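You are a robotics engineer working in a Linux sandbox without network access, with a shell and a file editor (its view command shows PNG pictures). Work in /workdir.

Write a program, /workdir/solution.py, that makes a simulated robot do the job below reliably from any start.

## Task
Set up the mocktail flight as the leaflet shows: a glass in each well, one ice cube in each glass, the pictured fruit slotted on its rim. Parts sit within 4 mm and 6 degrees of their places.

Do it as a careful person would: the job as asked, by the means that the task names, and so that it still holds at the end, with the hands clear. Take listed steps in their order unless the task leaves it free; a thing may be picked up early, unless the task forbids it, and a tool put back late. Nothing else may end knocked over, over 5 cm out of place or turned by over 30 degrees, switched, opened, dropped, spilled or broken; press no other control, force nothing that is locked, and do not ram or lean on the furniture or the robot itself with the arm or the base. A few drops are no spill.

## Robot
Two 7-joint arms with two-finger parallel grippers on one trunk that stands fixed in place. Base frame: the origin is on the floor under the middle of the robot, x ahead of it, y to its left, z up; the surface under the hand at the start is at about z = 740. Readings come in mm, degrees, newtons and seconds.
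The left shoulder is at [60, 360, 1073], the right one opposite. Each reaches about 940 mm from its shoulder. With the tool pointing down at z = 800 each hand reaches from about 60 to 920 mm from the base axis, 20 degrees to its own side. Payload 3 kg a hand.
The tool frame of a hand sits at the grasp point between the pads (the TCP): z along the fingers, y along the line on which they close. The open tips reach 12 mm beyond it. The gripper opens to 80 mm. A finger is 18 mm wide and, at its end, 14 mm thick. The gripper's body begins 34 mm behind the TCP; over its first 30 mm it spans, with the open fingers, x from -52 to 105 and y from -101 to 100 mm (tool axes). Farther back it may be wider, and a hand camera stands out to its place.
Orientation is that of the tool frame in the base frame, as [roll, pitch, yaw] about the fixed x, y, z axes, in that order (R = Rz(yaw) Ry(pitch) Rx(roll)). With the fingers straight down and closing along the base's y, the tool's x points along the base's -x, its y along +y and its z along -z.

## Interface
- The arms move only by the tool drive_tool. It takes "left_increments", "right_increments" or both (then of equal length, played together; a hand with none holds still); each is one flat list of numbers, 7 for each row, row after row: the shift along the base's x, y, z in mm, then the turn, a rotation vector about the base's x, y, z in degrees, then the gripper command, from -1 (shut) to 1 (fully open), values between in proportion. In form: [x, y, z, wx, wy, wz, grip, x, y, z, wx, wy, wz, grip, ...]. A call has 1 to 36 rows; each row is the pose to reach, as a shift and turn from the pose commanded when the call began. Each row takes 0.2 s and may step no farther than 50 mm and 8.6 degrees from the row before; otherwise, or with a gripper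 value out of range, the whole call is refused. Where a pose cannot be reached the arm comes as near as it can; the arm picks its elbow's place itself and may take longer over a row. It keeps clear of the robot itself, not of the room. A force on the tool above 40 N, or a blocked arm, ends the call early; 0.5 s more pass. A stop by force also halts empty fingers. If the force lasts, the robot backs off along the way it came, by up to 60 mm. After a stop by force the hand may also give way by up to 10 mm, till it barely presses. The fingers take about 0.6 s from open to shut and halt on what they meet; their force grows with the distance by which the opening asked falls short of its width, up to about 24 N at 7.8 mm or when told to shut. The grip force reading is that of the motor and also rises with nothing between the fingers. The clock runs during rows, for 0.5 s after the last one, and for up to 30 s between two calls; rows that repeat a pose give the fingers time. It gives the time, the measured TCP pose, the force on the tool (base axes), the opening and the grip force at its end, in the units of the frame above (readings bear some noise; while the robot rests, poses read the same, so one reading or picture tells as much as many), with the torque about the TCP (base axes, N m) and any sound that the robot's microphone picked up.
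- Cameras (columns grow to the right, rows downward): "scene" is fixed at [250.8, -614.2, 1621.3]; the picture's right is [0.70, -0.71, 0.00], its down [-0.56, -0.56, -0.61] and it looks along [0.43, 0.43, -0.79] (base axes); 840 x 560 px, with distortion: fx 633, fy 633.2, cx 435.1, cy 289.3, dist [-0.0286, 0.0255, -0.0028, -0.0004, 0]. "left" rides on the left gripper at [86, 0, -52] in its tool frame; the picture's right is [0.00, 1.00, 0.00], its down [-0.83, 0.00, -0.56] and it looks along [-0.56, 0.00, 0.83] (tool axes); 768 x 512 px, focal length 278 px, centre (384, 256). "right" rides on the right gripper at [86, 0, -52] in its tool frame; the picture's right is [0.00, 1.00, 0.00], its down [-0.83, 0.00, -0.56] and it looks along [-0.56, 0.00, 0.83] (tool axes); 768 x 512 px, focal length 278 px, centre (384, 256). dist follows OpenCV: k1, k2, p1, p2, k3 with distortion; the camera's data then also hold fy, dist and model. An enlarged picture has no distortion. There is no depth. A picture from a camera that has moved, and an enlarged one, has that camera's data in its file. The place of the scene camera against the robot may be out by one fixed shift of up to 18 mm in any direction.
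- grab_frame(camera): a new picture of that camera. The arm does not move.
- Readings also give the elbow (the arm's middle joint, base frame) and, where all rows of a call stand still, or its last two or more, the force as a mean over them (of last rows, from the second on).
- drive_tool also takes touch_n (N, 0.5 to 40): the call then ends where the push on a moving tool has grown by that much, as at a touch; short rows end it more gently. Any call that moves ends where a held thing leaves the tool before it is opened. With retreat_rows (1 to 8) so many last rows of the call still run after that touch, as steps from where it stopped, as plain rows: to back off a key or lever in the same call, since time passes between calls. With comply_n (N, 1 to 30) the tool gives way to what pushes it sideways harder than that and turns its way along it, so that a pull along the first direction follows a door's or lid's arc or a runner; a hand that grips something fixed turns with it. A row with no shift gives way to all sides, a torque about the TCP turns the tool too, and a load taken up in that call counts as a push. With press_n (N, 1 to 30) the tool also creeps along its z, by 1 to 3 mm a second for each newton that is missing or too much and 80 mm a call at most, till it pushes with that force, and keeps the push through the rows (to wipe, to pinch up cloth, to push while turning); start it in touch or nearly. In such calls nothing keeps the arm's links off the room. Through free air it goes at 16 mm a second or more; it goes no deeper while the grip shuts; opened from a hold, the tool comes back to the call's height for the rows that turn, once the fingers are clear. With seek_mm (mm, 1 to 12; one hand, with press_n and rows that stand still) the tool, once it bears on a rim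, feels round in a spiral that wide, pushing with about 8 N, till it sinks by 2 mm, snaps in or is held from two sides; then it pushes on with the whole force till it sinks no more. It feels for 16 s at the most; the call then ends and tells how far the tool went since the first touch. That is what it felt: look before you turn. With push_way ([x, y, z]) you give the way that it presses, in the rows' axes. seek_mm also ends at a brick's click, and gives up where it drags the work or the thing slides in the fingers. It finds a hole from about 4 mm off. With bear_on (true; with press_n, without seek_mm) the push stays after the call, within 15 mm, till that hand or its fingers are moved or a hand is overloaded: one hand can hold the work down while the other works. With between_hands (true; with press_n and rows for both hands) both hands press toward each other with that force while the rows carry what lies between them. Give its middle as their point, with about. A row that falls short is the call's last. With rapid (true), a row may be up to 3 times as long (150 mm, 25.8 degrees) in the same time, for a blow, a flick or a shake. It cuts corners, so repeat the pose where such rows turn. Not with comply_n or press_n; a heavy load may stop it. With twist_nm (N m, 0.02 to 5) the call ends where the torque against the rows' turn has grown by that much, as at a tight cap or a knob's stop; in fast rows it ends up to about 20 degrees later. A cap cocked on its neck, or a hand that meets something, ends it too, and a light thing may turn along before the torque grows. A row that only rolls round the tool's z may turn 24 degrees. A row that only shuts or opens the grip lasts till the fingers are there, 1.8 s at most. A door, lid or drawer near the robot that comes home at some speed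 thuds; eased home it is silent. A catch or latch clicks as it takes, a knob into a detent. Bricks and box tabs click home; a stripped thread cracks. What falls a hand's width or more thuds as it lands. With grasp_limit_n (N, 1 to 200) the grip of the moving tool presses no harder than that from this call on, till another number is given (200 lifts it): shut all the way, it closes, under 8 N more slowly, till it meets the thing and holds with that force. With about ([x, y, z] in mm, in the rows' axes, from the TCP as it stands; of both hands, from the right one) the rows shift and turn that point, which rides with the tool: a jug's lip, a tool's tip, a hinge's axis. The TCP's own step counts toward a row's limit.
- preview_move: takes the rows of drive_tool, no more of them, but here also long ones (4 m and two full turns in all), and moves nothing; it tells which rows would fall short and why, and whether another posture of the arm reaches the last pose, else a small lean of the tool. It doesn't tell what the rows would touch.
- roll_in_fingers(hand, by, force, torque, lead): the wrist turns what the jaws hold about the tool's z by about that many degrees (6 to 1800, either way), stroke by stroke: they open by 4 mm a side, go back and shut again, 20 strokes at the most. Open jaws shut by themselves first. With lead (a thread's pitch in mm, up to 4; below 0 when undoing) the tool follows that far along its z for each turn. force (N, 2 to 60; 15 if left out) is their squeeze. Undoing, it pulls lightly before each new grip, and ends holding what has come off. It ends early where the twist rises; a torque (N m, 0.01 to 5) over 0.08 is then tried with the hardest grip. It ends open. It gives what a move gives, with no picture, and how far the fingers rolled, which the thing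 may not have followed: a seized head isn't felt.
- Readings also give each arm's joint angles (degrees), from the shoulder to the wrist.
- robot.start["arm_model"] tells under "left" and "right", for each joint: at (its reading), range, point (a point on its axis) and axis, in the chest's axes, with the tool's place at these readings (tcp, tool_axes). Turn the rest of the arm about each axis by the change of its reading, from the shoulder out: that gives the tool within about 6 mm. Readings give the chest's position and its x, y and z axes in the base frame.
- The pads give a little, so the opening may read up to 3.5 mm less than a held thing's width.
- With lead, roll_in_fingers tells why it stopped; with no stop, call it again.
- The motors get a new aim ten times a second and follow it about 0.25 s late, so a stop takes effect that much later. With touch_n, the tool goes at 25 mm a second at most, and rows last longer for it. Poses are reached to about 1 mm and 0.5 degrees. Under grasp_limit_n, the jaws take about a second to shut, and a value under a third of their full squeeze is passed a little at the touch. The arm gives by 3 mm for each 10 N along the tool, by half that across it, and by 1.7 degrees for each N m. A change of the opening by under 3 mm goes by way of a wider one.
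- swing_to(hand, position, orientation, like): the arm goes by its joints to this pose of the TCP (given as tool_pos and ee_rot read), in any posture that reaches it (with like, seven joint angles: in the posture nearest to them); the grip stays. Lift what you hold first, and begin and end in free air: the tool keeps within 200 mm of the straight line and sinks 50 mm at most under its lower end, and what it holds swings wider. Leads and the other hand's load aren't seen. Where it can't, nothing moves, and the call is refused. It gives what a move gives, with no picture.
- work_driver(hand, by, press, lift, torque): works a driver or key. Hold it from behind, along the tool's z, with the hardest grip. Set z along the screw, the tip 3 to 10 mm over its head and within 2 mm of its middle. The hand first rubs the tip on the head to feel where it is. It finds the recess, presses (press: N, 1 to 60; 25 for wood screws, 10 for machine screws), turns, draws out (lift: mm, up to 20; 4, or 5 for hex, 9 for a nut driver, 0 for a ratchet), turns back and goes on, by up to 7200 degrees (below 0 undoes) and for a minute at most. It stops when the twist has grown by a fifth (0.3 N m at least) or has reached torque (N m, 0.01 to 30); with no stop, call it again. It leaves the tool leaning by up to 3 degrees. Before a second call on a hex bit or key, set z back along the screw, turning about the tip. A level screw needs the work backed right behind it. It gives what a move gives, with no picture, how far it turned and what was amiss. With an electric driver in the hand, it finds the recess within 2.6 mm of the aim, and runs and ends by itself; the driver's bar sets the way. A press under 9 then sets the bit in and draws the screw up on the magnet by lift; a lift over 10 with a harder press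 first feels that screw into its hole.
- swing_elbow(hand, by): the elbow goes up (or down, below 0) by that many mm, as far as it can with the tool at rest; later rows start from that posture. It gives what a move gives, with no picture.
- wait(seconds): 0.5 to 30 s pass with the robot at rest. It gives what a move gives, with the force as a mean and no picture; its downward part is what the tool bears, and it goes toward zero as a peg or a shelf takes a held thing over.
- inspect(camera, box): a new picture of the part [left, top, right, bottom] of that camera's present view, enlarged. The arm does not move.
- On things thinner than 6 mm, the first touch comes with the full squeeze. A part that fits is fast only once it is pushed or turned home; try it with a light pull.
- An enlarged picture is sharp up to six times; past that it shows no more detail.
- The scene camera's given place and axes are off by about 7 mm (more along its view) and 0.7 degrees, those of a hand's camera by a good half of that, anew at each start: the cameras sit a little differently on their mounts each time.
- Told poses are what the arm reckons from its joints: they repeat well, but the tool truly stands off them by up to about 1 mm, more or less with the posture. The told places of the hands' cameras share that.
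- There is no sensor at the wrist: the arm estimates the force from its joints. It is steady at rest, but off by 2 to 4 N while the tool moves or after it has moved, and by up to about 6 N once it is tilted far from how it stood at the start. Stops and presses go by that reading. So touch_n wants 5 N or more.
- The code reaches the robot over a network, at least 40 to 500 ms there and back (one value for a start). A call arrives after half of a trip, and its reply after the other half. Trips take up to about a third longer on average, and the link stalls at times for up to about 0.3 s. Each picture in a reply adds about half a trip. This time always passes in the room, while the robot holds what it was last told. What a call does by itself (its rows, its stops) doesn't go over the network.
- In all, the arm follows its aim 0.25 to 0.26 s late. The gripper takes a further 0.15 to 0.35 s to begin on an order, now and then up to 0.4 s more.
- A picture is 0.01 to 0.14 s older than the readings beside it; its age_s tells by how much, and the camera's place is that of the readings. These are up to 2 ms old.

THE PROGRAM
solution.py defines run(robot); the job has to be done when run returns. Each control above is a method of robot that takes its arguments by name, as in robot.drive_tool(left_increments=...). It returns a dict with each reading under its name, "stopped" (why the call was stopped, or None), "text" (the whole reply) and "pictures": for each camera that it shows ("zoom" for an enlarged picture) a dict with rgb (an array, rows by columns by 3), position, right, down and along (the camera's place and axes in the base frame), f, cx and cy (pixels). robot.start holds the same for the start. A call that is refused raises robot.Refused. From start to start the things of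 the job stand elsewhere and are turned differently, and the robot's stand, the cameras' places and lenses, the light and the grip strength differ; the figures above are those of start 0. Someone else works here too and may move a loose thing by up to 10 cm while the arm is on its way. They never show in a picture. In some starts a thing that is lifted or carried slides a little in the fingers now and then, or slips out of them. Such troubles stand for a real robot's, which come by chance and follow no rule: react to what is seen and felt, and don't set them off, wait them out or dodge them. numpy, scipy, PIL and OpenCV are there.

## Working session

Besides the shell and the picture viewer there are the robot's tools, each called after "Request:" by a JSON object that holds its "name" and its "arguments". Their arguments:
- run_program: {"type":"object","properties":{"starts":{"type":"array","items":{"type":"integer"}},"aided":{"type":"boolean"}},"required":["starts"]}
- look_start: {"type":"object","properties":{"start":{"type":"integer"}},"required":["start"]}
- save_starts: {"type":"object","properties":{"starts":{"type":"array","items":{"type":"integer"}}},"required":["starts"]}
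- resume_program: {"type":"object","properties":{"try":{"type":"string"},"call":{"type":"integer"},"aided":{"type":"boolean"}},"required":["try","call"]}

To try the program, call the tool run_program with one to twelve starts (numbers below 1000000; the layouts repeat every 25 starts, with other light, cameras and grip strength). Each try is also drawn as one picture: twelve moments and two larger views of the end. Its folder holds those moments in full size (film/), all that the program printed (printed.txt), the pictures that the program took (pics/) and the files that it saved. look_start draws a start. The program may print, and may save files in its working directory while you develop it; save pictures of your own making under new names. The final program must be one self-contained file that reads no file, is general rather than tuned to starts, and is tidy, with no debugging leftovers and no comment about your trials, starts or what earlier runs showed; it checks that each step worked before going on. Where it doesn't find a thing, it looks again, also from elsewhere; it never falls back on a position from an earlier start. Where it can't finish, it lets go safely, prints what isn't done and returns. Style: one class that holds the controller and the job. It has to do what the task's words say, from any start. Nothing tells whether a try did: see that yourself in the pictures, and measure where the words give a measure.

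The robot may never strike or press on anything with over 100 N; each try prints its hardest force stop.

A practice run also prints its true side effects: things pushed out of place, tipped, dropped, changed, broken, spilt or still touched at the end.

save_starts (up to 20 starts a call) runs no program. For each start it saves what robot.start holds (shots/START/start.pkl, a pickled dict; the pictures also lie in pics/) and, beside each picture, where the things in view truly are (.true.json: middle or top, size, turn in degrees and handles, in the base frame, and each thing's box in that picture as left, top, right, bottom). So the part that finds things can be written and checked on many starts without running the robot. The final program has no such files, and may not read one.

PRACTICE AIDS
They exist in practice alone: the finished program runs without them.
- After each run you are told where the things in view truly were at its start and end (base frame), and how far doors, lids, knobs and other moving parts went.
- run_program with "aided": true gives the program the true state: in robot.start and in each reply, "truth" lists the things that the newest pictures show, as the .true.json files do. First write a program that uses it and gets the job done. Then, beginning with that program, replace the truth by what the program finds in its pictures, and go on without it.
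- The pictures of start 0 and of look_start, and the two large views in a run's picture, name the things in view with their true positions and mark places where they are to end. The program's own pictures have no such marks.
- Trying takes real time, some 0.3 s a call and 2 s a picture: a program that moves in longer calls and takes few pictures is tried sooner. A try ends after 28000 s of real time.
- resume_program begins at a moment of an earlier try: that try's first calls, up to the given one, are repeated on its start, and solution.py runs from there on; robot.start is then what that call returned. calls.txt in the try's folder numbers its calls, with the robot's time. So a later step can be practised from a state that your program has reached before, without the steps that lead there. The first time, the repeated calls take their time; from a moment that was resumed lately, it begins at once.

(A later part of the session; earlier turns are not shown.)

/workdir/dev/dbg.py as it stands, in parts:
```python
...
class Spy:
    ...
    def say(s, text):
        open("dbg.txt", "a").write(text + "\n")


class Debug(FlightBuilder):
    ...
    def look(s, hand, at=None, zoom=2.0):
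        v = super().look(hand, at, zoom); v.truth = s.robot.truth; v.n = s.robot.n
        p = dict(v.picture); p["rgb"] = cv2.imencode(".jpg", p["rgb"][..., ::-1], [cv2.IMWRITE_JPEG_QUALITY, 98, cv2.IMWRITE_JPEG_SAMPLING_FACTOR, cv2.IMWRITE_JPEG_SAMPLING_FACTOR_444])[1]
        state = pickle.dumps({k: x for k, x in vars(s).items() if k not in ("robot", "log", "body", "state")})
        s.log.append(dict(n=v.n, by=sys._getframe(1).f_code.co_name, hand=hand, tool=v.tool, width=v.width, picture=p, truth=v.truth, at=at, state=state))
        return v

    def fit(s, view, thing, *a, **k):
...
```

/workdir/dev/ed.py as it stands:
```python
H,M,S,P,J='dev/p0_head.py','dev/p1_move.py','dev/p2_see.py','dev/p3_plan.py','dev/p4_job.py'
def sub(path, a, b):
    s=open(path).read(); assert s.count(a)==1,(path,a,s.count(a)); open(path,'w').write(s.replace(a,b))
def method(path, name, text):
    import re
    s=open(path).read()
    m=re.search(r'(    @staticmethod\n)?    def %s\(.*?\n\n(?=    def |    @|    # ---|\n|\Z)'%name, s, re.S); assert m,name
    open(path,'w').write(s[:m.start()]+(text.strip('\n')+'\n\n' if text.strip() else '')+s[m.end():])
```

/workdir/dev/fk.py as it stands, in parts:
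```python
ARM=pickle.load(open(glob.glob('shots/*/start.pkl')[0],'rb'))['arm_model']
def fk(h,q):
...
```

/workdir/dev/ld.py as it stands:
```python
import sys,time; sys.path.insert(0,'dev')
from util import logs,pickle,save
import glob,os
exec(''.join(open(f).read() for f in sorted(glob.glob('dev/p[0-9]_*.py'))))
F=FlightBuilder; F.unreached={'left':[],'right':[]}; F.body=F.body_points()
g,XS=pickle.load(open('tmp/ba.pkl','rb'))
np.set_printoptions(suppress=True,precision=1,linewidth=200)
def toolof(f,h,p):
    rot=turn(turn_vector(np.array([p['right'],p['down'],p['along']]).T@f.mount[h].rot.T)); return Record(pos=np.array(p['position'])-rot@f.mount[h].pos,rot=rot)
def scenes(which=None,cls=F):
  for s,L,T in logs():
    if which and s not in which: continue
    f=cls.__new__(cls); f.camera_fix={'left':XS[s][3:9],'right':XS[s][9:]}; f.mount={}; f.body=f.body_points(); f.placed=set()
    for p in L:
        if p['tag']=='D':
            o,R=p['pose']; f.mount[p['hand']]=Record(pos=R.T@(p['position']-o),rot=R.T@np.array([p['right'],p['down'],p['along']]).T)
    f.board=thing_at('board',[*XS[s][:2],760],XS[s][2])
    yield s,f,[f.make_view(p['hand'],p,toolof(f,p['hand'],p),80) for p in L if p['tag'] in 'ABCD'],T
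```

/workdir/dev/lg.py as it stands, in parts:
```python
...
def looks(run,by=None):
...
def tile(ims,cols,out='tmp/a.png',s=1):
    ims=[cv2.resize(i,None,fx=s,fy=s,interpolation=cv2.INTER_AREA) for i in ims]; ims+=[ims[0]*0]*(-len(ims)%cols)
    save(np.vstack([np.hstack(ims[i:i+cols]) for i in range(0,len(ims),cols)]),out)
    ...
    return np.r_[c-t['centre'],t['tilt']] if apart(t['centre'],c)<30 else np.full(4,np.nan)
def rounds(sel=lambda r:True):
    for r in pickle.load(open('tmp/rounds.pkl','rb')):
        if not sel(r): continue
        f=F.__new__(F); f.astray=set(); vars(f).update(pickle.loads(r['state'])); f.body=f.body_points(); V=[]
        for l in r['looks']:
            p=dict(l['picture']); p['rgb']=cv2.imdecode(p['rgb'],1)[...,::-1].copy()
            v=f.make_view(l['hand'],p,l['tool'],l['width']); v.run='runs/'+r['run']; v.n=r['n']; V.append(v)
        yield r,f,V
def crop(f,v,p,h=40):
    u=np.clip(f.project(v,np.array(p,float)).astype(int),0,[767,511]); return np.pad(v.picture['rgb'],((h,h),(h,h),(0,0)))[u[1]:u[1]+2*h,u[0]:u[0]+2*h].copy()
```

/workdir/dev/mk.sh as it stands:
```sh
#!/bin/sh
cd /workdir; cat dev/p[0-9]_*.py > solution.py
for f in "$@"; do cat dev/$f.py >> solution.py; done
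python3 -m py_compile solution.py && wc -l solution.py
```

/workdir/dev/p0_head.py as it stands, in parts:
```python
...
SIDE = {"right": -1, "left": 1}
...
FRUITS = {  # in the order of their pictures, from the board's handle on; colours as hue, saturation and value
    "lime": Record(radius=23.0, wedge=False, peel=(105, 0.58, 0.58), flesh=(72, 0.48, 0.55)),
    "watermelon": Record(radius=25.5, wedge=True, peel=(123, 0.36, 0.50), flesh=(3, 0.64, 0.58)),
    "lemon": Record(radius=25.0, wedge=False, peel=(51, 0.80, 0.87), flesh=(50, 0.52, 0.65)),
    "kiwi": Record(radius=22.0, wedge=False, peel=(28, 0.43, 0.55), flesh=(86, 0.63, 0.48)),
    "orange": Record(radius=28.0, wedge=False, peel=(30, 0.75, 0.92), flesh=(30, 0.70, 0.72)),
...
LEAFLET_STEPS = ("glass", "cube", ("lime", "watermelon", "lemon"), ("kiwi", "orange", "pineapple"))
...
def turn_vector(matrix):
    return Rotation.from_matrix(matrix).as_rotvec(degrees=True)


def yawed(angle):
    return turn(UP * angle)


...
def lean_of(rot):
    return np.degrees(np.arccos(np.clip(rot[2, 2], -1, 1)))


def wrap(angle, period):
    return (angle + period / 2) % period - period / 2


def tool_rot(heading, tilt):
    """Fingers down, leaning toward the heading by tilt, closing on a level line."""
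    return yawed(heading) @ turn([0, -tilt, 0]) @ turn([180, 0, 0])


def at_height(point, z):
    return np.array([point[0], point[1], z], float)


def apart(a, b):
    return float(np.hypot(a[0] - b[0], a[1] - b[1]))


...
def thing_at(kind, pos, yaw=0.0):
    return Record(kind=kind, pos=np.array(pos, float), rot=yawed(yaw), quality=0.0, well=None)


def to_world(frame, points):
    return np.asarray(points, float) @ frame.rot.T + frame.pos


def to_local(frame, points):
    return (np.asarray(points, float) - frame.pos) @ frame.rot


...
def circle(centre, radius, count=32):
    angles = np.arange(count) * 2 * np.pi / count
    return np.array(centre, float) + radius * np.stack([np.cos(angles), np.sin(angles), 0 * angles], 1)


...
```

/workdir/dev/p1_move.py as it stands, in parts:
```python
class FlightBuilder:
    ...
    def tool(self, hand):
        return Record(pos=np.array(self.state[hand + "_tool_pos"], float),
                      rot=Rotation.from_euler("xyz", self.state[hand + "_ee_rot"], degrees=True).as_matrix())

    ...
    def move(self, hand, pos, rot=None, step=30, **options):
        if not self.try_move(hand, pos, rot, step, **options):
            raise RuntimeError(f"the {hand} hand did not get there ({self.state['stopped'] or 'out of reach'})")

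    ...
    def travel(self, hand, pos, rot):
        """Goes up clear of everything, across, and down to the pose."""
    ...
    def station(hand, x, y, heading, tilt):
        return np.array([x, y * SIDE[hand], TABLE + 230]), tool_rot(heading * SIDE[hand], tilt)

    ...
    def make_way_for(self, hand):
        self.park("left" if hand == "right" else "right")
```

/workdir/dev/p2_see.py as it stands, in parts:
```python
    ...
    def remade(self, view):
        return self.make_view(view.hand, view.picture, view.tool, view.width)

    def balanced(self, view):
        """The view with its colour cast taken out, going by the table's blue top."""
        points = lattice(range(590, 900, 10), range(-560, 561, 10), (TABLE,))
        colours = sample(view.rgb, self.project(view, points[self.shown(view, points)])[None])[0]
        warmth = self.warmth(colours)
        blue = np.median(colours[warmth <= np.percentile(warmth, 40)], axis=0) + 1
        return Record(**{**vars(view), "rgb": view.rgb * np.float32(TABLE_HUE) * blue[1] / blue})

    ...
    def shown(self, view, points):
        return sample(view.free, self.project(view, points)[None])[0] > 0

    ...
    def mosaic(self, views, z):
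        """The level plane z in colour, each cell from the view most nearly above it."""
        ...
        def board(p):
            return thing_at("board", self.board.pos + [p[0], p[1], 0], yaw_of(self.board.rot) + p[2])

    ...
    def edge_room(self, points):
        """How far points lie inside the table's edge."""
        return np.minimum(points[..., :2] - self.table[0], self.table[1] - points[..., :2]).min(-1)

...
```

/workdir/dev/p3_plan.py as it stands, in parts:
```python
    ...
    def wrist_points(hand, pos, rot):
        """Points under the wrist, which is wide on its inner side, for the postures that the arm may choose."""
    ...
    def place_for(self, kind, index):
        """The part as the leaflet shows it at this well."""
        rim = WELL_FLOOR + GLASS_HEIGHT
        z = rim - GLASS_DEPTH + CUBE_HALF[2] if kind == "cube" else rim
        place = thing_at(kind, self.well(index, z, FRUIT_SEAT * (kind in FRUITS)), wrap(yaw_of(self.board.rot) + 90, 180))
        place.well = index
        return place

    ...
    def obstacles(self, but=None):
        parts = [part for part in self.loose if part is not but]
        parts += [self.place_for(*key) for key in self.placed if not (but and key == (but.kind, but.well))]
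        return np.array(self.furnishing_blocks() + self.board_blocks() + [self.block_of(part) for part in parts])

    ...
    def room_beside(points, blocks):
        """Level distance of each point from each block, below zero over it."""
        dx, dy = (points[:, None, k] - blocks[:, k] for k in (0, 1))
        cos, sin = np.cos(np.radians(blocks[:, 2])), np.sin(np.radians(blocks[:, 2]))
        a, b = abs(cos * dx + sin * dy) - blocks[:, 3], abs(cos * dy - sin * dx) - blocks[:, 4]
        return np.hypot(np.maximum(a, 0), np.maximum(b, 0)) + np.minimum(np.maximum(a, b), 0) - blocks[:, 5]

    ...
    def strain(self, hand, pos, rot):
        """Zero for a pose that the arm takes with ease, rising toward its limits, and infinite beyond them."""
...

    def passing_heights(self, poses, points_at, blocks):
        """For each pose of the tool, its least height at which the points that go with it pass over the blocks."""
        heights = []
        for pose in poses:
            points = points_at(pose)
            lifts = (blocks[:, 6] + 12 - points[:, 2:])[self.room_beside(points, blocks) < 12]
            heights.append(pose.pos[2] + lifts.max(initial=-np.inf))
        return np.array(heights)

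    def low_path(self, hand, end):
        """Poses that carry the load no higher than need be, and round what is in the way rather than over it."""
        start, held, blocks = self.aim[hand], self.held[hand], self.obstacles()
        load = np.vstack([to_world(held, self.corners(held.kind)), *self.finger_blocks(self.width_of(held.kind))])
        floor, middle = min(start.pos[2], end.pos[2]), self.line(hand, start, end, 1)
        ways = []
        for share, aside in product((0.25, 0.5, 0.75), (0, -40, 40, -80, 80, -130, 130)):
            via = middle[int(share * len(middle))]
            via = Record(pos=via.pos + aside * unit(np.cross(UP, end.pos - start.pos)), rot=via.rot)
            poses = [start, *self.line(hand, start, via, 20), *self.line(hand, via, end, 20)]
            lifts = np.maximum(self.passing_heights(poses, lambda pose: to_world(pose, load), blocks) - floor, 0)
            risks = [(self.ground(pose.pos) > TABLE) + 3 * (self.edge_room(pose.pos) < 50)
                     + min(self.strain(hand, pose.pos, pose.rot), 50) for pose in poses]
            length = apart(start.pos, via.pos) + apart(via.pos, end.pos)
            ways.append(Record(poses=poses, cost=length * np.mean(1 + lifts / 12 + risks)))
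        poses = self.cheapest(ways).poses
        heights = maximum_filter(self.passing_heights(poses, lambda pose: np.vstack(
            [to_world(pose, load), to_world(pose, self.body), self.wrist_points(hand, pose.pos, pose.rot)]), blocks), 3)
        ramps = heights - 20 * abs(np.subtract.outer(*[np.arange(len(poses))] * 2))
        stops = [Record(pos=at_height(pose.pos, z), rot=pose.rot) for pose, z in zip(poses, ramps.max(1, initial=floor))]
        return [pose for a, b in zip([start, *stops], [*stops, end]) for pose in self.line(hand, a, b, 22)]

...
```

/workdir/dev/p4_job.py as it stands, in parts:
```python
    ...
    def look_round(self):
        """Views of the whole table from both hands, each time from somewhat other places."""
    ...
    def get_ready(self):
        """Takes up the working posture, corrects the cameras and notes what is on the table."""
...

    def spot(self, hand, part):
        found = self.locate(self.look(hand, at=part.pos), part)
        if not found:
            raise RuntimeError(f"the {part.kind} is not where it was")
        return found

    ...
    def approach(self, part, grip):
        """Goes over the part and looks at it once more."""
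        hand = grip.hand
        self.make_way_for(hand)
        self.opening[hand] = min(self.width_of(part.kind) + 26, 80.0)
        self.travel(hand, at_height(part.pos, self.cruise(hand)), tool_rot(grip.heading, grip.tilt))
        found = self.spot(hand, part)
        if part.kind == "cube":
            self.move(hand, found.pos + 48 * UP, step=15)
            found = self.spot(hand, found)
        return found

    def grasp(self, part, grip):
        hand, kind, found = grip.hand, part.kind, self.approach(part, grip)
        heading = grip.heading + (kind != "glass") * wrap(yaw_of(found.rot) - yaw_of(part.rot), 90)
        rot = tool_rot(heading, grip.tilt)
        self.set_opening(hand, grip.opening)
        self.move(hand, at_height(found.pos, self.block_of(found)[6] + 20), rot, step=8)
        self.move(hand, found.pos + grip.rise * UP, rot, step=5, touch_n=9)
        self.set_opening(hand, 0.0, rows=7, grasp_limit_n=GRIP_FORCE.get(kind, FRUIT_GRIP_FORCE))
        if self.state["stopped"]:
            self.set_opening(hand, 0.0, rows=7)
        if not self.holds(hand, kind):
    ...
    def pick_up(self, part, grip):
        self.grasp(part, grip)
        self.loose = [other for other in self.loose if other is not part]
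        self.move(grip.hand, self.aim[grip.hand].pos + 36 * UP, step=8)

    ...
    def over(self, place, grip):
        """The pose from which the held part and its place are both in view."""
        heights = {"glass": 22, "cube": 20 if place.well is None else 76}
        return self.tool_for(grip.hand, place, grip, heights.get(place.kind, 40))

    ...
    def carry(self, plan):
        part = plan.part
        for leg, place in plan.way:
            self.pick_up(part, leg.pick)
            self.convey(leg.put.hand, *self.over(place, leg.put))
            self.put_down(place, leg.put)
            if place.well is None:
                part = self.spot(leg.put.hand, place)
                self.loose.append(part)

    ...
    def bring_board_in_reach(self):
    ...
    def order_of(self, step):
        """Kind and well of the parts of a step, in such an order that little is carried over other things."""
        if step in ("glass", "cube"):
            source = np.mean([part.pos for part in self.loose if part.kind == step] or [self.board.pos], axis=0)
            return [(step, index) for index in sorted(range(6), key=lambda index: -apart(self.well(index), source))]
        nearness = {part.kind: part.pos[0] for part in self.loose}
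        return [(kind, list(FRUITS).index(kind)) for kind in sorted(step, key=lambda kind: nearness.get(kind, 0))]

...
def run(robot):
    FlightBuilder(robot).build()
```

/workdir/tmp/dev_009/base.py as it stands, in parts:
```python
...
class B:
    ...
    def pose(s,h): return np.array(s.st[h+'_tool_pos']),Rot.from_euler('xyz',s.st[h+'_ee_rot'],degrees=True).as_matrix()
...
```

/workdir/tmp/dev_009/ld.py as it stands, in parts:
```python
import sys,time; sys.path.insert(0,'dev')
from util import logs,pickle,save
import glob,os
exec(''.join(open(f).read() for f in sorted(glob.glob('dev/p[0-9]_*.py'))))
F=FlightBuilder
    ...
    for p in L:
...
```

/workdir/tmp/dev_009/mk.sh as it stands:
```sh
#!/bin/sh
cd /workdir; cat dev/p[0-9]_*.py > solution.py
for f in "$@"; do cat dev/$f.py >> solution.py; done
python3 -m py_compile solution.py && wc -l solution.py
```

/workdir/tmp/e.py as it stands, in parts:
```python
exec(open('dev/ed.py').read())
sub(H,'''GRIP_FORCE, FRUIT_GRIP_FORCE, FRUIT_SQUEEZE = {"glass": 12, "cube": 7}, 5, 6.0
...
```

View /workdir/tmp/a.png

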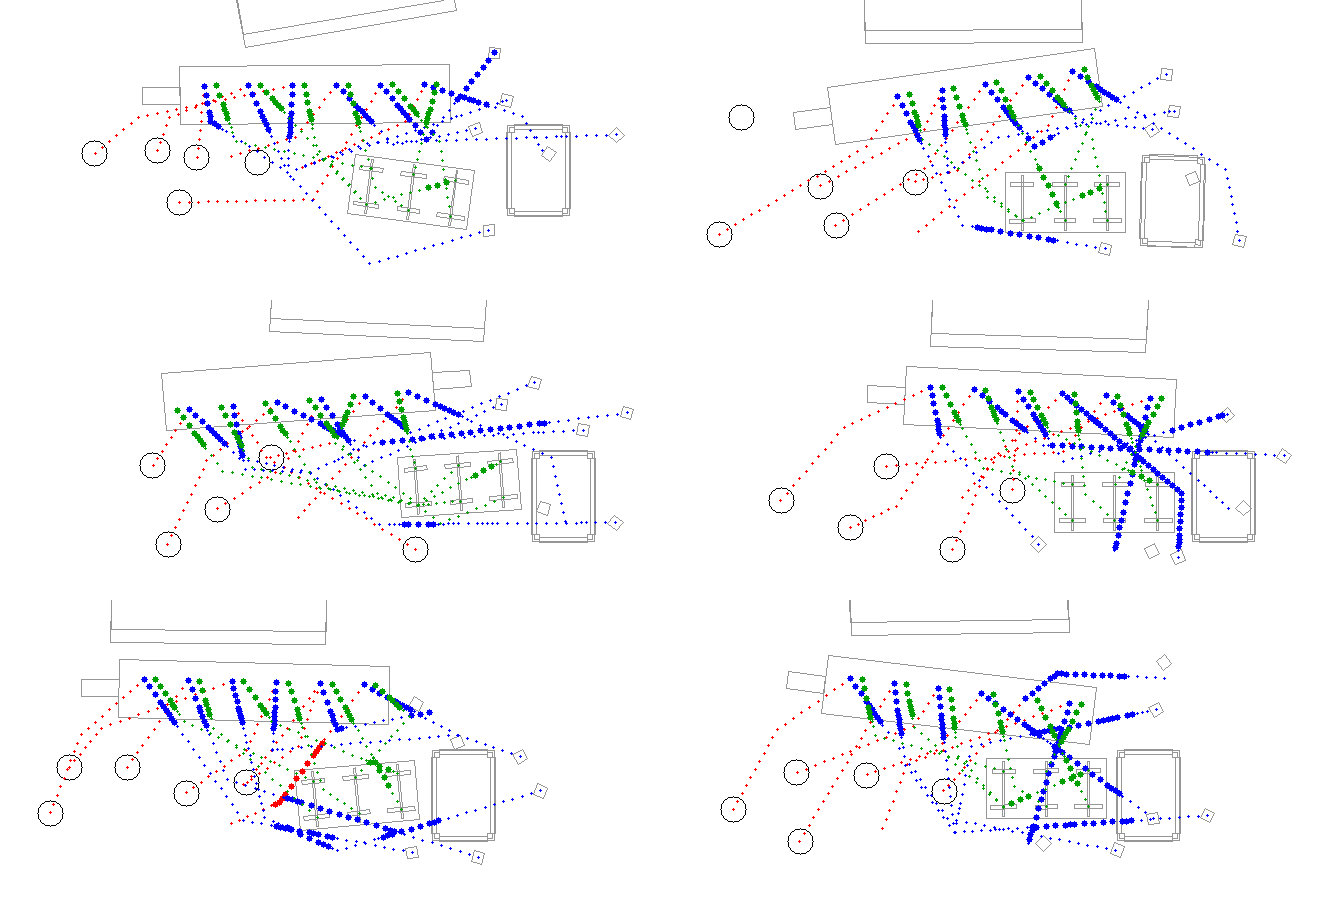

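```bash
cd /workdir; OMP_NUM_THREADS=1 python3 - <<'E'
exec(open('dev/lg.py').read())
Q=[];N=[]
for r in sorted(glob.glob('runs/02[78]_*')):
    V=[]
    for f,v in looks(r[5:]):
        if v.by=='look_round': V.append(v)
        elif V: break
    for v in V[:10]:
        v=f.remade(v)
        for g in f.loose:
            if g.kind=='glass' and f.shown(v,circle(g.pos,30)).all():
                Q.append((f.fit(v,g,within=4).quality,apart(v.eye,g.pos)))
                o=thing_at('glass',g.pos+yawed(np.random.rand()*360)[:,0]*45); N.append(f.fit(v,o,within=4).quality)
Q=np.array(Q); np.set_printoptions(precision=2)
for a,b in((0,150),(150,250),(250,500)):
    k=(Q[:,1]>a)&(Q[:,1]<b); print(a,b,k.sum(),np.percentile(Q[k,0],[0,1,5,20,50]))
print(np.percentile(N,[50,80,95,99,100]))
E
```

```text
0 150 151 [0.86 0.89 0.95 0.97 1.  ]
150 250 155 [0.78 0.91 0.95 0.99 1.  ]
250 500 110 [0.71 0.76 0.8  0.94 0.99]
[0.23 0.3  0.37 0.41 0.5 ]
```

```bash
cd /workdir; python3 - <<'E'
exec(open('dev/ed.py').read())
sub(P,'''3 * (self.edge_room(pose.pos) < 50)''','''max(0, 60 - self.edge_room(pose.pos)) / 6''')
sub(P,'''    def passing_heights(self, poses, points_at, blocks):''','''    def passing_heights(self, poses, points_at, blocks, berth):''')
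sub(P,'''[self.room_beside(points, blocks) < 12]''','''[self.room_beside(points, blocks) < berth]''')
sub(P,'''lambda pose: to_world(pose, load), blocks) - floor, 0)''','''load_at, blocks, 14) - floor, 0)''')
sub(P,'''        heights = maximum_filter(self.passing_heights(poses, lambda pose: np.vstack(
            [to_world(pose, load), to_world(pose, self.body), self.wrist_points(hand, pose.pos, pose.rot)]), blocks), 3)
        ramps = heights - 20''','''        heights = np.maximum(self.passing_heights(poses, load_at, blocks, 14), self.passing_heights(poses, arm_at, blocks, 22))
        ramps = maximum_filter(heights, 3) - 20''')
sub(P,'''        start, held, blocks = self.aim[hand], self.held[hand], self.obstacles()
        load = np.vstack(''','''        def load_at(pose):
            return to_world(pose, load)

        def arm_at(pose):
            return np.vstack([to_world(pose, self.body), self.wrist_points(hand, pose.pos, pose.rot)])

        start, held, blocks = self.aim[hand], self.held[hand], self.obstacles()
        load = np.vstack(''')
sub(J,'''    def spot(self, hand, part):''','''    def check_waiting_glasses(self, hand):
        """Makes sure that the waiting glasses in view stand where they did, as loads pass between them."""
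        view = self.look(hand)
        for glass in self.standing_glasses():
            if self.shown(view, circle(glass.pos, 30)).all() and self.fit(view, glass, within=7).quality < 0.58:
                raise RuntimeError("a glass is not where it was")

    def standing_glasses(self):
        return [part for part in self.loose if part.kind == "glass" and not is_fallen(part)]

    def spot(self, hand, part):''')
sub(J,'''            found = self.spot(hand, found)
        return found
''','''            found = self.spot(hand, found)
        if len(self.standing_glasses()) > 1:
            self.check_waiting_glasses(hand)
        return found

    def look_over_way(self, part, grip, place):
        """Looks from above at the way from a part to its place, while there are glasses that may have been moved into it."""
        if len(self.standing_glasses()) > 1 and apart(part.pos, place.pos) > 150:
            hand, (x, y, _) = grip.hand, (part.pos + place.pos) / 2
            self.make_way_for(hand)
            self.travel(hand, *self.station(hand, min(x - 60, 690), np.clip(y * SIDE[hand], 0, 400), 0, 18))
            self.check_waiting_glasses(hand)
''')
sub(J,'''            self.pick_up(part, leg.pick)
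''','''            self.look_over_way(part, leg.pick, place)
            self.pick_up(part, leg.pick)
''')
sub(H,'''def wrap(angle''','''def is_fallen(part):
    return part.kind != "cube" and lean_of(part.rot) > 25


def wrap(angle''')
import pickle,glob
print(pickle.load(open(glob.glob('shots/*/start.pkl')[0],'rb'))['arm_model']['left']['range'])
E
cat > dev/x2.py <<'E'


class Debug(Debug):
    def convey(s, hand, pos, rot):
        path = s.low_path(hand, Record(pos=pos, rot=rot))[:32]
        k = s.rng.integers(0, len(path)); aim = s.aim[hand]
        rows = (path + path[-1:] * 3)[:k + 3]
        s.state = s.robot.drive_tool(**{hand + "_increments": [float(v) for i, p in enumerate(rows) for v in (*(p.pos - aim.pos), *turn_vector(p.rot @ aim.rot.T), -1 if i < k else 1)]})
        s.robot.say(f"DROP {s.held[hand].kind} {k}/{len(path)} at {rows[k].pos.round()}")
        s.aim[hand] = s.tool(hand); s.held[hand] = None; s.opening[hand] = 80.0
        s.move(hand, at_height(s.aim[hand].pos, 900))

    def check_waiting_glasses(s, hand): pass
    def look_over_way(s, *a): pass

    def closeups(s, names):
        T = {}
        for v in s.look_round():
            for t in v.truth:
                if any(n in t["name"] for n in names): T[tuple(np.round(np.array(t["centre"]) / 8))] = t
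        for t in T.values():
            c = np.array(t["centre"], float)
            s.robot.say(f"LIES {t['name']} {c} yaw {t['yaw']} tilt {t['tilt']} board {to_local(s.board, c)[:2].round()} rack {to_local(s.rack, c)[:2].round()}")
            if c[2] < 735: continue
            opts = [(h, at_height(c, 875), tool_rot(a, 24)) for h in SIDE for a in (-30, 0, 30)]
            h, p, r = min(opts, key=lambda o: s.strain(*o) + s.rng.random())
            try:
                s.make_way_for(h); s.opening[h] = 75.0; s.travel(h, p, r); s.look(h, at=c)
            except RuntimeError as e: print(e)

    def build(s):
        s.get_ready(); s.rng = np.random.default_rng(int(s.board.pos[0] * 100))
        s.bring_board_in_reach()
        for step in (*LEAFLET_STEPS[2:], "glass"):
            if step == "glass": s.closeups(list(FRUITS))
            for kind, index in s.order_of(step):
                try:
                    plan = s.plan([p for p in s.loose if p.kind == kind], s.place_for(kind, index))
                    leg, place = plan.way[0]
                    s.pick_up(plan.part, leg.pick); s.convey(leg.put.hand, *s.over(place, leg.put))
                except RuntimeError as e:
                    print(e); s.loose = [p for p in s.loose if p is not plan.part]
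        s.closeups(["glass"])
E
sh dev/mk.sh dbg x2
```

```text
[[-164.0, 164.0], [-99.0, 99.0], [-164.0, 164.0], [6.0, 174.0], [-164.0, 164.0], [-33.0, 179.0], [-209.0, 119.0]]
1749 solution.py
```

Request:
{"name": "run_program", "arguments": {"starts": [19,16,18,20,5], "aided": true}}

```text
start 19: the program ran to its end; ended at 103 s after 38 calls; force stops 0; side effects: none; picture: runs/029_start19/film.png
truly, at the start (base frame, mm): flight board middle [890.0, 106.0, 750.0], turned -93.0 degrees; tasting glass middle [766.0, 256.0, 777.0], turned 95.0 degrees; small ice cube middle [901.0, -339.0, 750.0], turned 93.0 degrees; lime wheel middle [770.0, -21.0, 785.0], turned -97.0 degrees; tasting glass middle [722.0, 385.0, 777.0], turned -26.0 degrees; small ice cube middle [875.0, -405.0, 750.0], turned -118.0 degrees; watermelon wedge middle [699.0, -11.0, 782.0], turned -97.0 degrees; tasting glass middle [640.0, 471.0, 777.0], turned -175.0 degrees; small ice cube middle [611.0, -170.0, 750.0], turned 165.0 degrees; lemon wheel middle [748.0, -189.0, 785.0], turned -97.0 degrees; tasting glass middle [677.0, 119.0, 777.0], turned -44.0 degrees; small ice cube middle [742.0, -432.0, 750.0], turned -45.0 degrees; kiwi slice middle [687.0, -96.0, 785.0], turned -97.0 degrees; tasting glass middle [676.0, 258.0, 777.0], turned 132.0 degrees; small ice cube middle [591.0, -246.0, 750.0], turned 57.0 degrees; orange wheel middle [676.0, -180.0, 785.0], turned -97.0 degrees
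truly, at the end (base frame, mm): flight board middle [890.0, 106.0, 750.0], turned -93.0 degrees; tasting glass middle [766.0, 256.0, 777.0], turned 95.0 degrees; small ice cube middle [901.0, -339.0, 750.0], turned 93.0 degrees; lime wheel middle [770.0, -21.0, 785.0], turned -97.0 degrees; tasting glass middle [722.0, 385.0, 777.0], turned -26.0 degrees; small ice cube middle [875.0, -405.0, 750.0], turned -118.0 degrees; watermelon wedge middle [699.0, -11.0, 782.0], turned -97.0 degrees; tasting glass middle [640.0, 471.0, 777.0], turned -175.0 degrees; small ice cube middle [611.0, -170.0, 750.0], turned 165.0 degrees; lemon wheel middle [748.0, -189.0, 785.0], turned -97.0 degrees; tasting glass middle [670.0, 101.0, 777.0], turned -44.0 degrees; small ice cube middle [742.0, -432.0, 750.0], turned -45.0 degrees; kiwi slice middle [687.0, -96.0, 785.0], turned -97.0 degrees; tasting glass middle [676.0, 258.0, 777.0], turned 132.0 degrees; small ice cube middle [591.0, -246.0, 750.0], turned 57.0 degrees; orange wheel middle [676.0, -180.0, 785.0], turned -97.0 degrees
lution.py", line 1504, in carry
    self.put_down(place, leg.put)
    ~~~~~~~~~~~~~^^^^^^^^^^^^^^^^
  File "solution.py", line 1357, in put_down
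    view = self.look_at_load(grip.hand)
  File "solution.py", line 1303, in look_at_load
    found = self.load_shown(view)
  File "solution.py", line 1284, in load_shown
    part = placed_in(view.tool, self.held[view.hand])
  File "solution.py", line 122, in placed_in
    return Record(kind=thing.kind, pos=to_world(frame, thing.pos), rot=frame.rot @ thing.rot)
                       ^^^^^^^^^^
AttributeError: 'NoneType' object has no attribute 'kind'

start 16: the program ran to its end; ended at 417 s after 204 calls; force stops 0; side effects: none; picture: runs/029_start16/film.png
truly, at the start (base frame, mm): flight board middle [842.0, 47.0, 750.0], turned -82.0 degrees; tasting glass middle [571.0, 502.0, 777.0], turned 122.0 degrees; small ice cube middle [542.0, -271.0, 750.0], turned 162.0 degrees; lime wheel middle [671.0, -105.0, 785.0], turned -90.0 degrees; tasting glass middle [677.0, 108.0, 777.0], turned -133.0 degrees; small ice cube middle [781.0, -365.0, 750.0], turned 123.0 degrees; watermelon wedge middle [599.0, -105.0, 782.0], turned -90.0 degrees; tasting glass middle [590.0, 267.0, 777.0], turned -27.0 degrees; small ice cube middle [891.0, -394.0, 750.0], turned 177.0 degrees; lemon wheel middle [671.0, -275.0, 785.0], turned -90.0 degrees; tasting glass middle [577.0, 102.0, 777.0], turned -8.0 degrees; small ice cube middle [683.0, -445.0, 754.0], turned -70.0 degrees; kiwi slice middle [599.0, -190.0, 785.0], turned -90.0 degrees; tasting glass middle [804.0, 458.0, 777.0], turned 125.0 degrees; small ice cube middle [559.0, -539.0, 750.0], turned -105.0 degrees; orange wheel middle [599.0, -275.0, 785.0], turned -90.0 degrees
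truly, at the end (base frame, mm): flight board middle [842.0, 47.0, 750.0], turned -82.0 degrees; tasting glass middle [611.0, 483.0, 777.0], turned 118.0 degrees; lime wheel middle [743.0, -80.0, 750.0], turned 173.0 degrees; tasting glass middle [705.0, 30.0, 777.0], turned -152.0 degrees; small ice cube middle [781.0, -365.0, 750.0], turned 123.0 degrees; watermelon wedge middle [753.0, 6.0, 744.0], turned -95.0 degrees; tasting glass middle [705.0, 99.0, 777.0], turned -27.0 degrees; small ice cube middle [891.0, -394.0, 750.0], turned 177.0 degrees; lemon wheel middle [653.0, -231.0, 777.0], turned -90.0 degrees; tasting glass middle [786.0, -152.0, 777.0], turned -17.0 degrees; small ice cube middle [683.0, -445.0, 754.0], turned -70.0 degrees; kiwi slice middle [772.0, -88.0, 744.0], turned -85.0 degrees; tasting glass middle [934.0, 243.0, 777.0], turned 98.0 degrees; small ice cube middle [559.0, -539.0, 750.0], turned -105.0 degrees; orange wheel middle [594.0, -230.0, 756.0], turned 158.0 degrees; tasting glass middle [731.0, 180.0, 777.0], turned 172.0 degrees
the right hand did not get there (out of reach)

start 18: the program ran to its end; ended at 441 s after 205 calls; force stops 0; side effects: none; picture: runs/029_start18/film.png
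truly, at the start (base frame, mm): flight board middle [838.0, -102.0, 750.0], turned -93.0 degrees; tasting glass middle [584.0, 239.0, 777.0], turned -164.0 degrees; small ice cube middle [811.0, -515.0, 750.0], turned -136.0 degrees; lime wheel middle [671.0, -206.0, 785.0], turned -90.0 degrees; tasting glass middle [707.0, 167.0, 777.0], turned -33.0 degrees; small ice cube middle [551.0, -137.0, 750.0], turned -137.0 degrees; watermelon wedge middle [599.0, -205.0, 782.0], turned -90.0 degrees; tasting glass middle [644.0, 15.0, 777.0], turned -75.0 degrees; small ice cube middle [526.0, -417.0, 750.0], turned 113.0 degrees; lemon wheel middle [671.0, -376.0, 785.0], turned -90.0 degrees; tasting glass middle [660.0, -85.0, 777.0], turned -46.0 degrees; small ice cube middle [728.0, -629.0, 750.0], turned -36.0 degrees; kiwi slice middle [599.0, -290.0, 785.0], turned -90.0 degrees; tasting glass middle [540.0, 34.0, 777.0], turned 110.0 degrees; small ice cube middle [624.0, -548.0, 754.0], turned 132.0 degrees; orange wheel middle [599.0, -375.0, 785.0], turned -90.0 degrees
truly, at the end (base frame, mm): flight board middle [838.0, -102.0, 750.0], turned -93.0 degrees; tasting glass middle [617.0, 178.0, 777.0], turned -169.0 degrees; small ice cube middle [811.0, -515.0, 750.0], turned -136.0 degrees; lime wheel middle [608.0, -205.0, 785.0], turned -90.0 degrees; tasting glass middle [811.0, 15.0, 798.0], turned -48.0 degrees; small ice cube middle [551.0, -137.0, 750.0], turned -137.0 degrees; watermelon wedge middle [642.0, -133.0, 744.0], turned -178.0 degrees; tasting glass middle [742.0, -11.0, 765.0], turned -70.0 degrees; small ice cube middle [526.0, -417.0, 750.0], turned 113.0 degrees; lemon wheel middle [738.0, -241.0, 765.0], turned -91.0 degrees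; tasting glass middle [831.0, -147.0, 787.0], turned -101.0 degrees; small ice cube middle [728.0, -629.0, 750.0], turned -36.0 degrees; kiwi slice middle [648.0, -252.0, 774.0], turned 88.0 degrees; tasting glass middle [748.0, -98.0, 767.0], turned -176.0 degrees; small ice cube middle [624.0, -548.0, 754.0], turned 132.0 degrees; orange wheel middle [690.0, -346.0, 780.0], turned -91.0 degrees

start 20: the program ran to its end; ended at 449 s after 210 calls; force stops 0; side effects: none; picture: runs/029_start20/film.png
truly, at the start (base frame, mm): flight board middle [831.0, 12.0, 750.0], turned -91.0 degrees; tasting glass middle [704.0, 9.0, 777.0], turned -67.0 degrees; small ice cube middle [932.0, -366.0, 750.0], turned -173.0 degrees; lime wheel middle [670.0, -156.0, 785.0], turned -92.0 degrees; tasting glass middle [577.0, 44.0, 777.0], turned -129.0 degrees; small ice cube middle [670.0, -590.0, 750.0], turned 11.0 degrees; watermelon wedge middle [598.0, -153.0, 782.0], turned -92.0 degrees; tasting glass middle [668.0, 169.0, 777.0], turned -134.0 degrees; small ice cube middle [754.0, -345.0, 750.0], turned 44.0 degrees; lemon wheel middle [663.0, -326.0, 785.0], turned -92.0 degrees; tasting glass middle [810.0, 417.0, 777.0], turned -40.0 degrees; small ice cube middle [788.0, -448.0, 750.0], turned 94.0 degrees; kiwi slice middle [595.0, -238.0, 785.0], turned -92.0 degrees; tasting glass middle [623.0, 296.0, 777.0], turned 50.0 degrees; small ice cube middle [625.0, -642.0, 750.0], turned 167.0 degrees; orange wheel middle [592.0, -323.0, 785.0], turned -92.0 degrees
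truly, at the end (base frame, mm): flight board middle [831.0, 12.0, 750.0], turned -91.0 degrees; tasting glass middle [773.0, -116.0, 798.0], turned -75.0 degrees; small ice cube middle [932.0, -366.0, 750.0], turned -173.0 degrees; lime wheel middle [866.0, 179.0, 765.0], turned -57.0 degrees; tasting glass middle [709.0, -12.0, 777.0], turned -138.0 degrees; small ice cube middle [670.0, -590.0, 750.0], turned 11.0 degrees; watermelon wedge middle [853.0, 119.0, 775.0], turned -92.0 degrees; small ice cube middle [754.0, -345.0, 750.0], turned 44.0 degrees; lemon wheel middle [595.0, -153.0, 785.0], turned -92.0 degrees; tasting glass middle [911.0, 273.0, 768.0], turned -84.0 degrees; small ice cube middle [788.0, -448.0, 750.0], turned 94.0 degrees; kiwi slice middle [659.0, -186.0, 774.0], turned -92.0 degrees; tasting glass middle [682.0, 219.0, 777.0], turned 49.0 degrees; small ice cube middle [625.0, -642.0, 750.0], turned 167.0 degrees; orange wheel middle [706.0, -295.0, 768.0], turned -66.0 degrees; tasting glass middle [801.0, 219.0, 787.0], turned -146.0 degrees

start 5: the program ran to its end; ended at 411 s after 207 calls; force stops 0; side effects: none; picture: runs/029_start5/film.png
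truly, at the start (base frame, mm): flight board middle [800.0, -12.0, 750.0], turned -90.0 degrees; tasting glass middle [756.0, 378.0, 777.0], turned -64.0 degrees; small ice cube middle [569.0, -508.0, 750.0], turned -53.0 degrees; lime wheel middle [692.0, -123.0, 785.0], turned -91.0 degrees; tasting glass middle [647.0, 391.0, 777.0], turned -66.0 degrees; small ice cube middle [599.0, -579.0, 750.0], turned -62.0 degrees; watermelon wedge middle [620.0, -122.0, 782.0], turned -91.0 degrees; tasting glass middle [641.0, 476.0, 777.0], turned -174.0 degrees; small ice cube middle [793.0, -429.0, 750.0], turned -137.0 degrees; lemon wheel middle [689.0, -293.0, 785.0], turned -91.0 degrees; tasting glass middle [591.0, 217.0, 777.0], turned -37.0 degrees; small ice cube middle [547.0, -352.0, 750.0], turned 132.0 degrees; kiwi slice middle [618.0, -207.0, 785.0], turned -91.0 degrees; tasting glass middle [663.0, -40.0, 777.0], turned 175.0 degrees; small ice cube middle [934.0, -394.0, 750.0], turned 156.0 degrees; orange wheel middle [617.0, -292.0, 785.0], turned -91.0 degrees
truly, at the end (base frame, mm): flight board middle [800.0, -13.0, 750.0], turned -90.0 degrees; tasting glass middle [731.0, 271.0, 777.0], turned -109.0 degrees; small ice cube middle [569.0, -508.0, 750.0], turned -53.0 degrees; lime wheel middle [697.0, 104.0, 744.0], turned -82.0 degrees; tasting glass middle [657.0, 383.0, 777.0], turned -66.0 degrees; small ice cube middle [599.0, -579.0, 750.0], turned -62.0 degrees; watermelon wedge middle [716.0, -62.0, 744.0], turned -90.0 degrees; tasting glass middle [804.0, 134.0, 798.0], turned 85.0 degrees; small ice cube middle [793.0, -429.0, 750.0], turned -137.0 degrees; lemon wheel middle [767.0, -14.0, 765.0], turned -142.0 degrees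; tasting glass middle [633.0, 99.0, 777.0], turned -45.0 degrees; small ice cube middle [547.0, -352.0, 750.0], turned 132.0 degrees; kiwi slice middle [618.0, -207.0, 785.0], turned -91.0 degrees; tasting glass middle [774.0, -182.0, 798.0], turned 139.0 degrees; small ice cube middle [934.0, -394.0, 750.0], turned 156.0 degrees; orange wheel middle [752.0, -269.0, 789.0], turned -90.0 degrees
```

```bash
cd /workdir; for s in 16 18 20 5; do echo == $s; grep "LIES\|^\*\*" runs/029_start$s/dbg.txt | grep -v "777.\] yaw" | sed 's/LIES //; s/\.0//g; s/\. / /g'| cut -c1-150; done; python3 - <<'E'
exec(open('dev/lg.py').read())
ims=[]
for f,v in looks('029_*',['closeups']):
    if abs(v.at[2]-777)>0.5 or len(ims)<6:
        im=cv2.resize(crop(f,v,v.at,130),(160,160),interpolation=cv2.INTER_AREA); cv2.putText(im,f'{v.run[14:]} {v.n}',(2,12),0,.45,(255,0,255),1); ims.append(im)
tile(ims,8)
E
```

```text
== 16
lime wheel [707  -3 763.] yaw -88 tilt 0 board [  -7 -140.] rack [ 73 187.]
watermelon wedge [727  10 764.] yaw -86 tilt 0 board [ -17 -118.] rack [ 93 200.]
kiwi slice [762 -88 762.] yaw -85 tilt 0 board [ 85 -97.] rack [128 102.]
orange wheel [ 594 -230  756.] yaw 158 tilt 90 board [ 202 -284.] rack [-41 -40.]
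** the right hand did not get there (out of reach)
== 18
lime wheel [ 608 -205  785.] yaw -90 tilt 0 board [  76 -224.] rack [-27  85.]
watermelon wedge [ 695 -144  764.] yaw -91 tilt 0 board [  11 -140.] rack [ 60 146.]
lemon wheel [ 738 -241  765.] yaw -91 tilt 0 board [106 -92.] rack [103  49.]
kiwi slice [ 648 -251  774.] yaw 88 tilt 180 board [ 120 -182.] rack [13 39.]
orange wheel [ 690 -346  780.] yaw -91 tilt 0 board [ 213 -135.] rack [ 55 -56.]
tasting glass [811  15 798.] yaw -48 tilt 0 board [-153  -32.] rack [176 305.]
tasting glass [742 -11 765.] yaw -70 tilt 90 board [-124  -99.] rack [107 279.]
tasting glass [ 831 -147  787.] yaw -101 tilt 90 board [ 8 -4.] rack [196 143.]
tasting glass [748 -98 767.] yaw -176 tilt 81 board [-37 -89.] rack [113 192.]
== 20
lime wheel [851 199 775.] yaw 88 tilt 101 board [-224   16.] rack [207 446.]
watermelon wedge [853 119 775.] yaw -92 tilt 46 board [-144   20.] rack [212 366.]
lemon wheel [ 595 -153  785.] yaw -92 tilt 0 board [ 134 -231.] rack [-36  85.]
kiwi slice [ 659 -186  774.] yaw -92 tilt 0 board [ 166 -166.] rack [29 55.]
orange wheel [ 706 -295  768.] yaw -66 tilt 0 board [ 273 -116.] rack [ 80 -53.]
tasting glass [ 773 -116  798.] yaw -75 tilt 0 board [ 93 -54.] rack [140 129.]
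tasting glass [800 -13 798.] yaw -160 tilt 0 board [-11 -29.] rack [164 233.]
tasting glass [911 273 768.] yaw -84 tilt 81 board [-300   74.] rack [264 522.]
tasting glass [801 219 787.] yaw -146 tilt 90 board [-243  -34.] rack [156 464.]
== 5
lime wheel [697 104 744.] yaw -82 tilt 90 board [-154 -103.] rack [ 37 312.]
watermelon wedge [719 -62 764.] yaw -90 tilt 0 board [ 12 -81.] rack [ 62 147.]
lemon wheel [767 -14 765.] yaw -142 tilt 90 board [-36 -33.] rack [109 195.]
kiwi slice [ 618 -207  785.] yaw -91 tilt 0 board [ 157 -182.] rack [-37   0.]
orange wheel [ 752 -269  789.] yaw -90 tilt 0 board [219 -48.] rack [ 98 -60.]
tasting glass [804 134 798.] yaw 85 tilt 0 board [-184    4.] rack [144 344.]
tasting glass [ 774 -182  798.] yaw 139 tilt 0 board [132 -26.] rack [119  27.]
```

View /workdir/tmp/a.png

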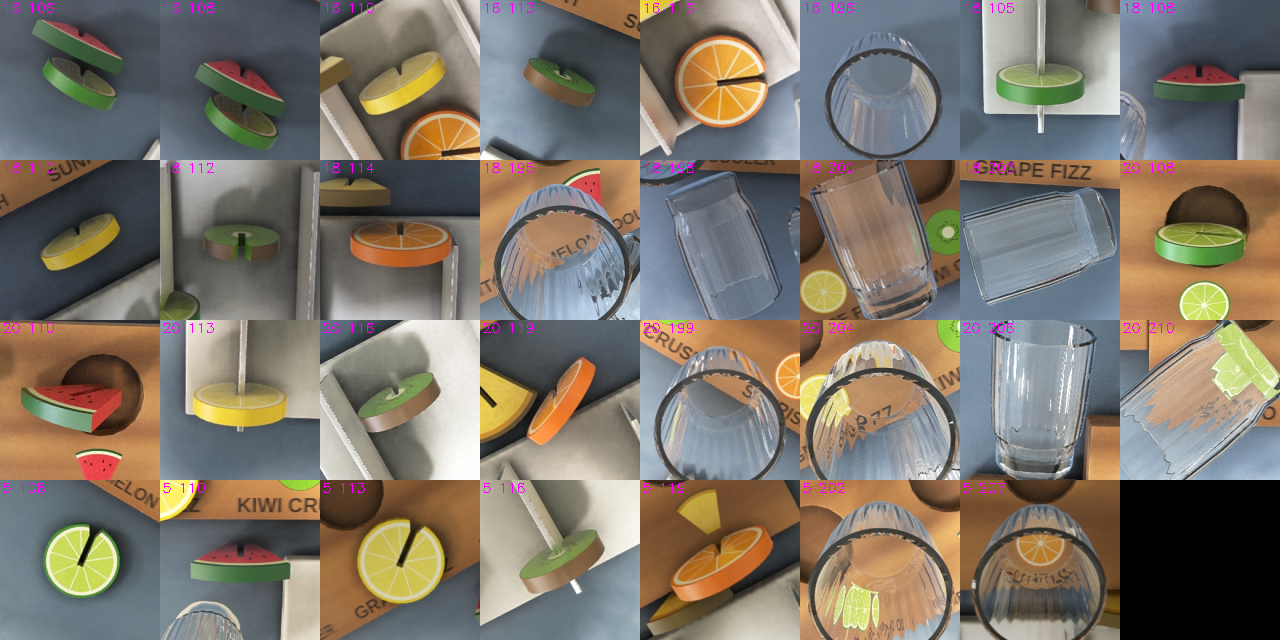

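```bash
cd /workdir; grep -A7 '!491' runs/016_start58/dbg.txt | grep -v check_b | cut -c1-170; cat runs/016_start58/printed.txt | uniq | head; grep -A9 '!374' runs/009_start4/dbg.txt | grep -v check_b| cut -c1-170; OMP_NUM_THREADS=1 python3 - <<'E'
exec(open('dev/lg.py').read())
out=[]
for run,lo,hi in (('029_start16',0,999),('029_start18',0,999),('029_start20',0,999),('029_start5',0,999),('027_start83',476,502),('028_start16',110,140),('016_start58',492,520),('012_start26',375,402)):
    cur=[]
    L,E=pickle.load(open(f'runs/{run}/log.pkl','rb'))
    for l in L+[dict(by='',n=hi,state=L[-1]['state'])]:
        if l['by']=='look_round' and lo<=l['n']<=hi and l['n']>30 and len(cur)<10: cur.append(l)
        elif cur:
            T={}
            for c in cur:
                for t in c['truth'] or []: T[tuple(np.round(np.array(t['centre'])/8))]=t
            if len(cur)==10: out.append(dict(run=run,n=cur[-1]['n'],state=l['state'],looks=cur,truth=list(T.values())))
            cur=[]
print([(r['run'],r['n']) for r in out]); pickle.dump(out,open('tmp/strays.pkl','wb'))
E
sed -i "s/^def rounds(sel=lambda r:True):/def rounds(sel=lambda r:True,file='tmp\/rounds.pkl'):/; s/pickle.load(open('tmp\/rounds.pkl','rb'))/pickle.load(open(file,'rb'))/; s/v=f.make_view(l\['hand'\],p,l\['tool'\],l\['width'\])/v=f.make_view(l['hand'],p,l.get('tool') or toolof(f,l['hand'],p),l['width'])/" dev/lg.py
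OMP_NUM_THREADS=1 python3 - <<'E'
exec(open('dev/lg.py').read())
ims=[]
for r,f,V in rounds(lambda r:not(r['run'][:3]=='029' and r['n']>150),'tmp/strays.pkl'):
    V=[f.balanced(v) for v in V]; c,im=f.mosaic(V,760); im=np.clip(im,0,255).astype(np.uint8)[20:260,200:630][::-1,::-1].copy(); cv2.putText(im,r['run'],(2,12),0,.45,(255,0,255),1); ims.append(im)
tile(ims,3)
E
```

```text
  !491 left [582.4, -268.0, 827.9] w27.2 stopped in row 5 (left hand): the held thing left the tool; the commanded pose is now the measured one []
** kiwi for well 4: the kiwi slipped out of the fingers
517 SURVEY board[833.  15.] y101 q0.82 glass0 cube0 fruit2 placed16 rack1 tray1 leaf1
  519 inspect_place kiwi q0.52 s1.00 [802.7  72.3 827.7] y19.8 l0.0 moved[ 1.4 -3.9  0.6]
  519 place_shown glass q0.97 s1.00 [805.8  53.4 828.2] y11.2 l0.0 moved[-0.1  0.1  1.1]
519 t1041 PICK_UP kiwi [ 582. -269.  788.] left h-4 t29 rise5 c0.1
cube for well 5: the cube slipped out of the fingers
cube for well 3: the fingers missed the cube
kiwi for well 4: the kiwi slipped out of the fingers
The flight is set up.
  !374 right [697.9, -89.8, 828.9] w27.8 stopped in row 5 (right hand): the held thing left the tool; the commanded pose is now the measured one []
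** lime for well 1: the right hand did not get there (stopped in row 5 (right hand): the held thing left the tool; the commanded pose is now the measured one)
394 t947 PICK lime [698. -89. 788.] right h-1 t29 rise4 c0.1
  397 spot lime q0.99 s1.00 [698.  -88.2 788. ] y-1.5 l0.0 moved[ 0.1  0.7 -0. ] ERR[-1.   1.8 -0. ] y-0 tilt0
  w44.4 q[ -29.   64.   62.  104. -103.   50.  -96.]
  403 look_at_load lime q0.97 s0.74 [ 828.8 -269.   863.4] y-6.0 l1.0 moved[ 0.3 -0.7 -3.1] ERR[-3.2  2.  -3.6] y-1 tilt0
  403 put_down glass q0.90 s0.50 [ 828.8 -290.7  827. ] y-5.5 l0.0 moved[0.4 2.6 0. ] ERR[-0.2  2.3  0.5] y-0 tilt0
  405 let go at [ 831.2 -267.7  842.3] F[-0.2, -1.3, 2.1] stop False q[ -37.   72.   62.   84.  -93.   46. -123.]
  409 inspect_place lime q1.00 s1.00 [ 830.2 -267.1  827. ] y-7.7 l0.0 moved[-0.8  0.3 -0. ] ERR[-1.8  1.9 -0. ] y0 tilt0
[('029_start16', 104), ('029_start16', 194), ('029_start18', 103), ('029_start18', 191), ('029_start20', 106), ('029_start20', 196), ('029_start5', 106), ('029_start5', 196), ('027_start83', 501), ('028_start16', 135), ('016_start58', 517), ('012_start26', 402)]
```

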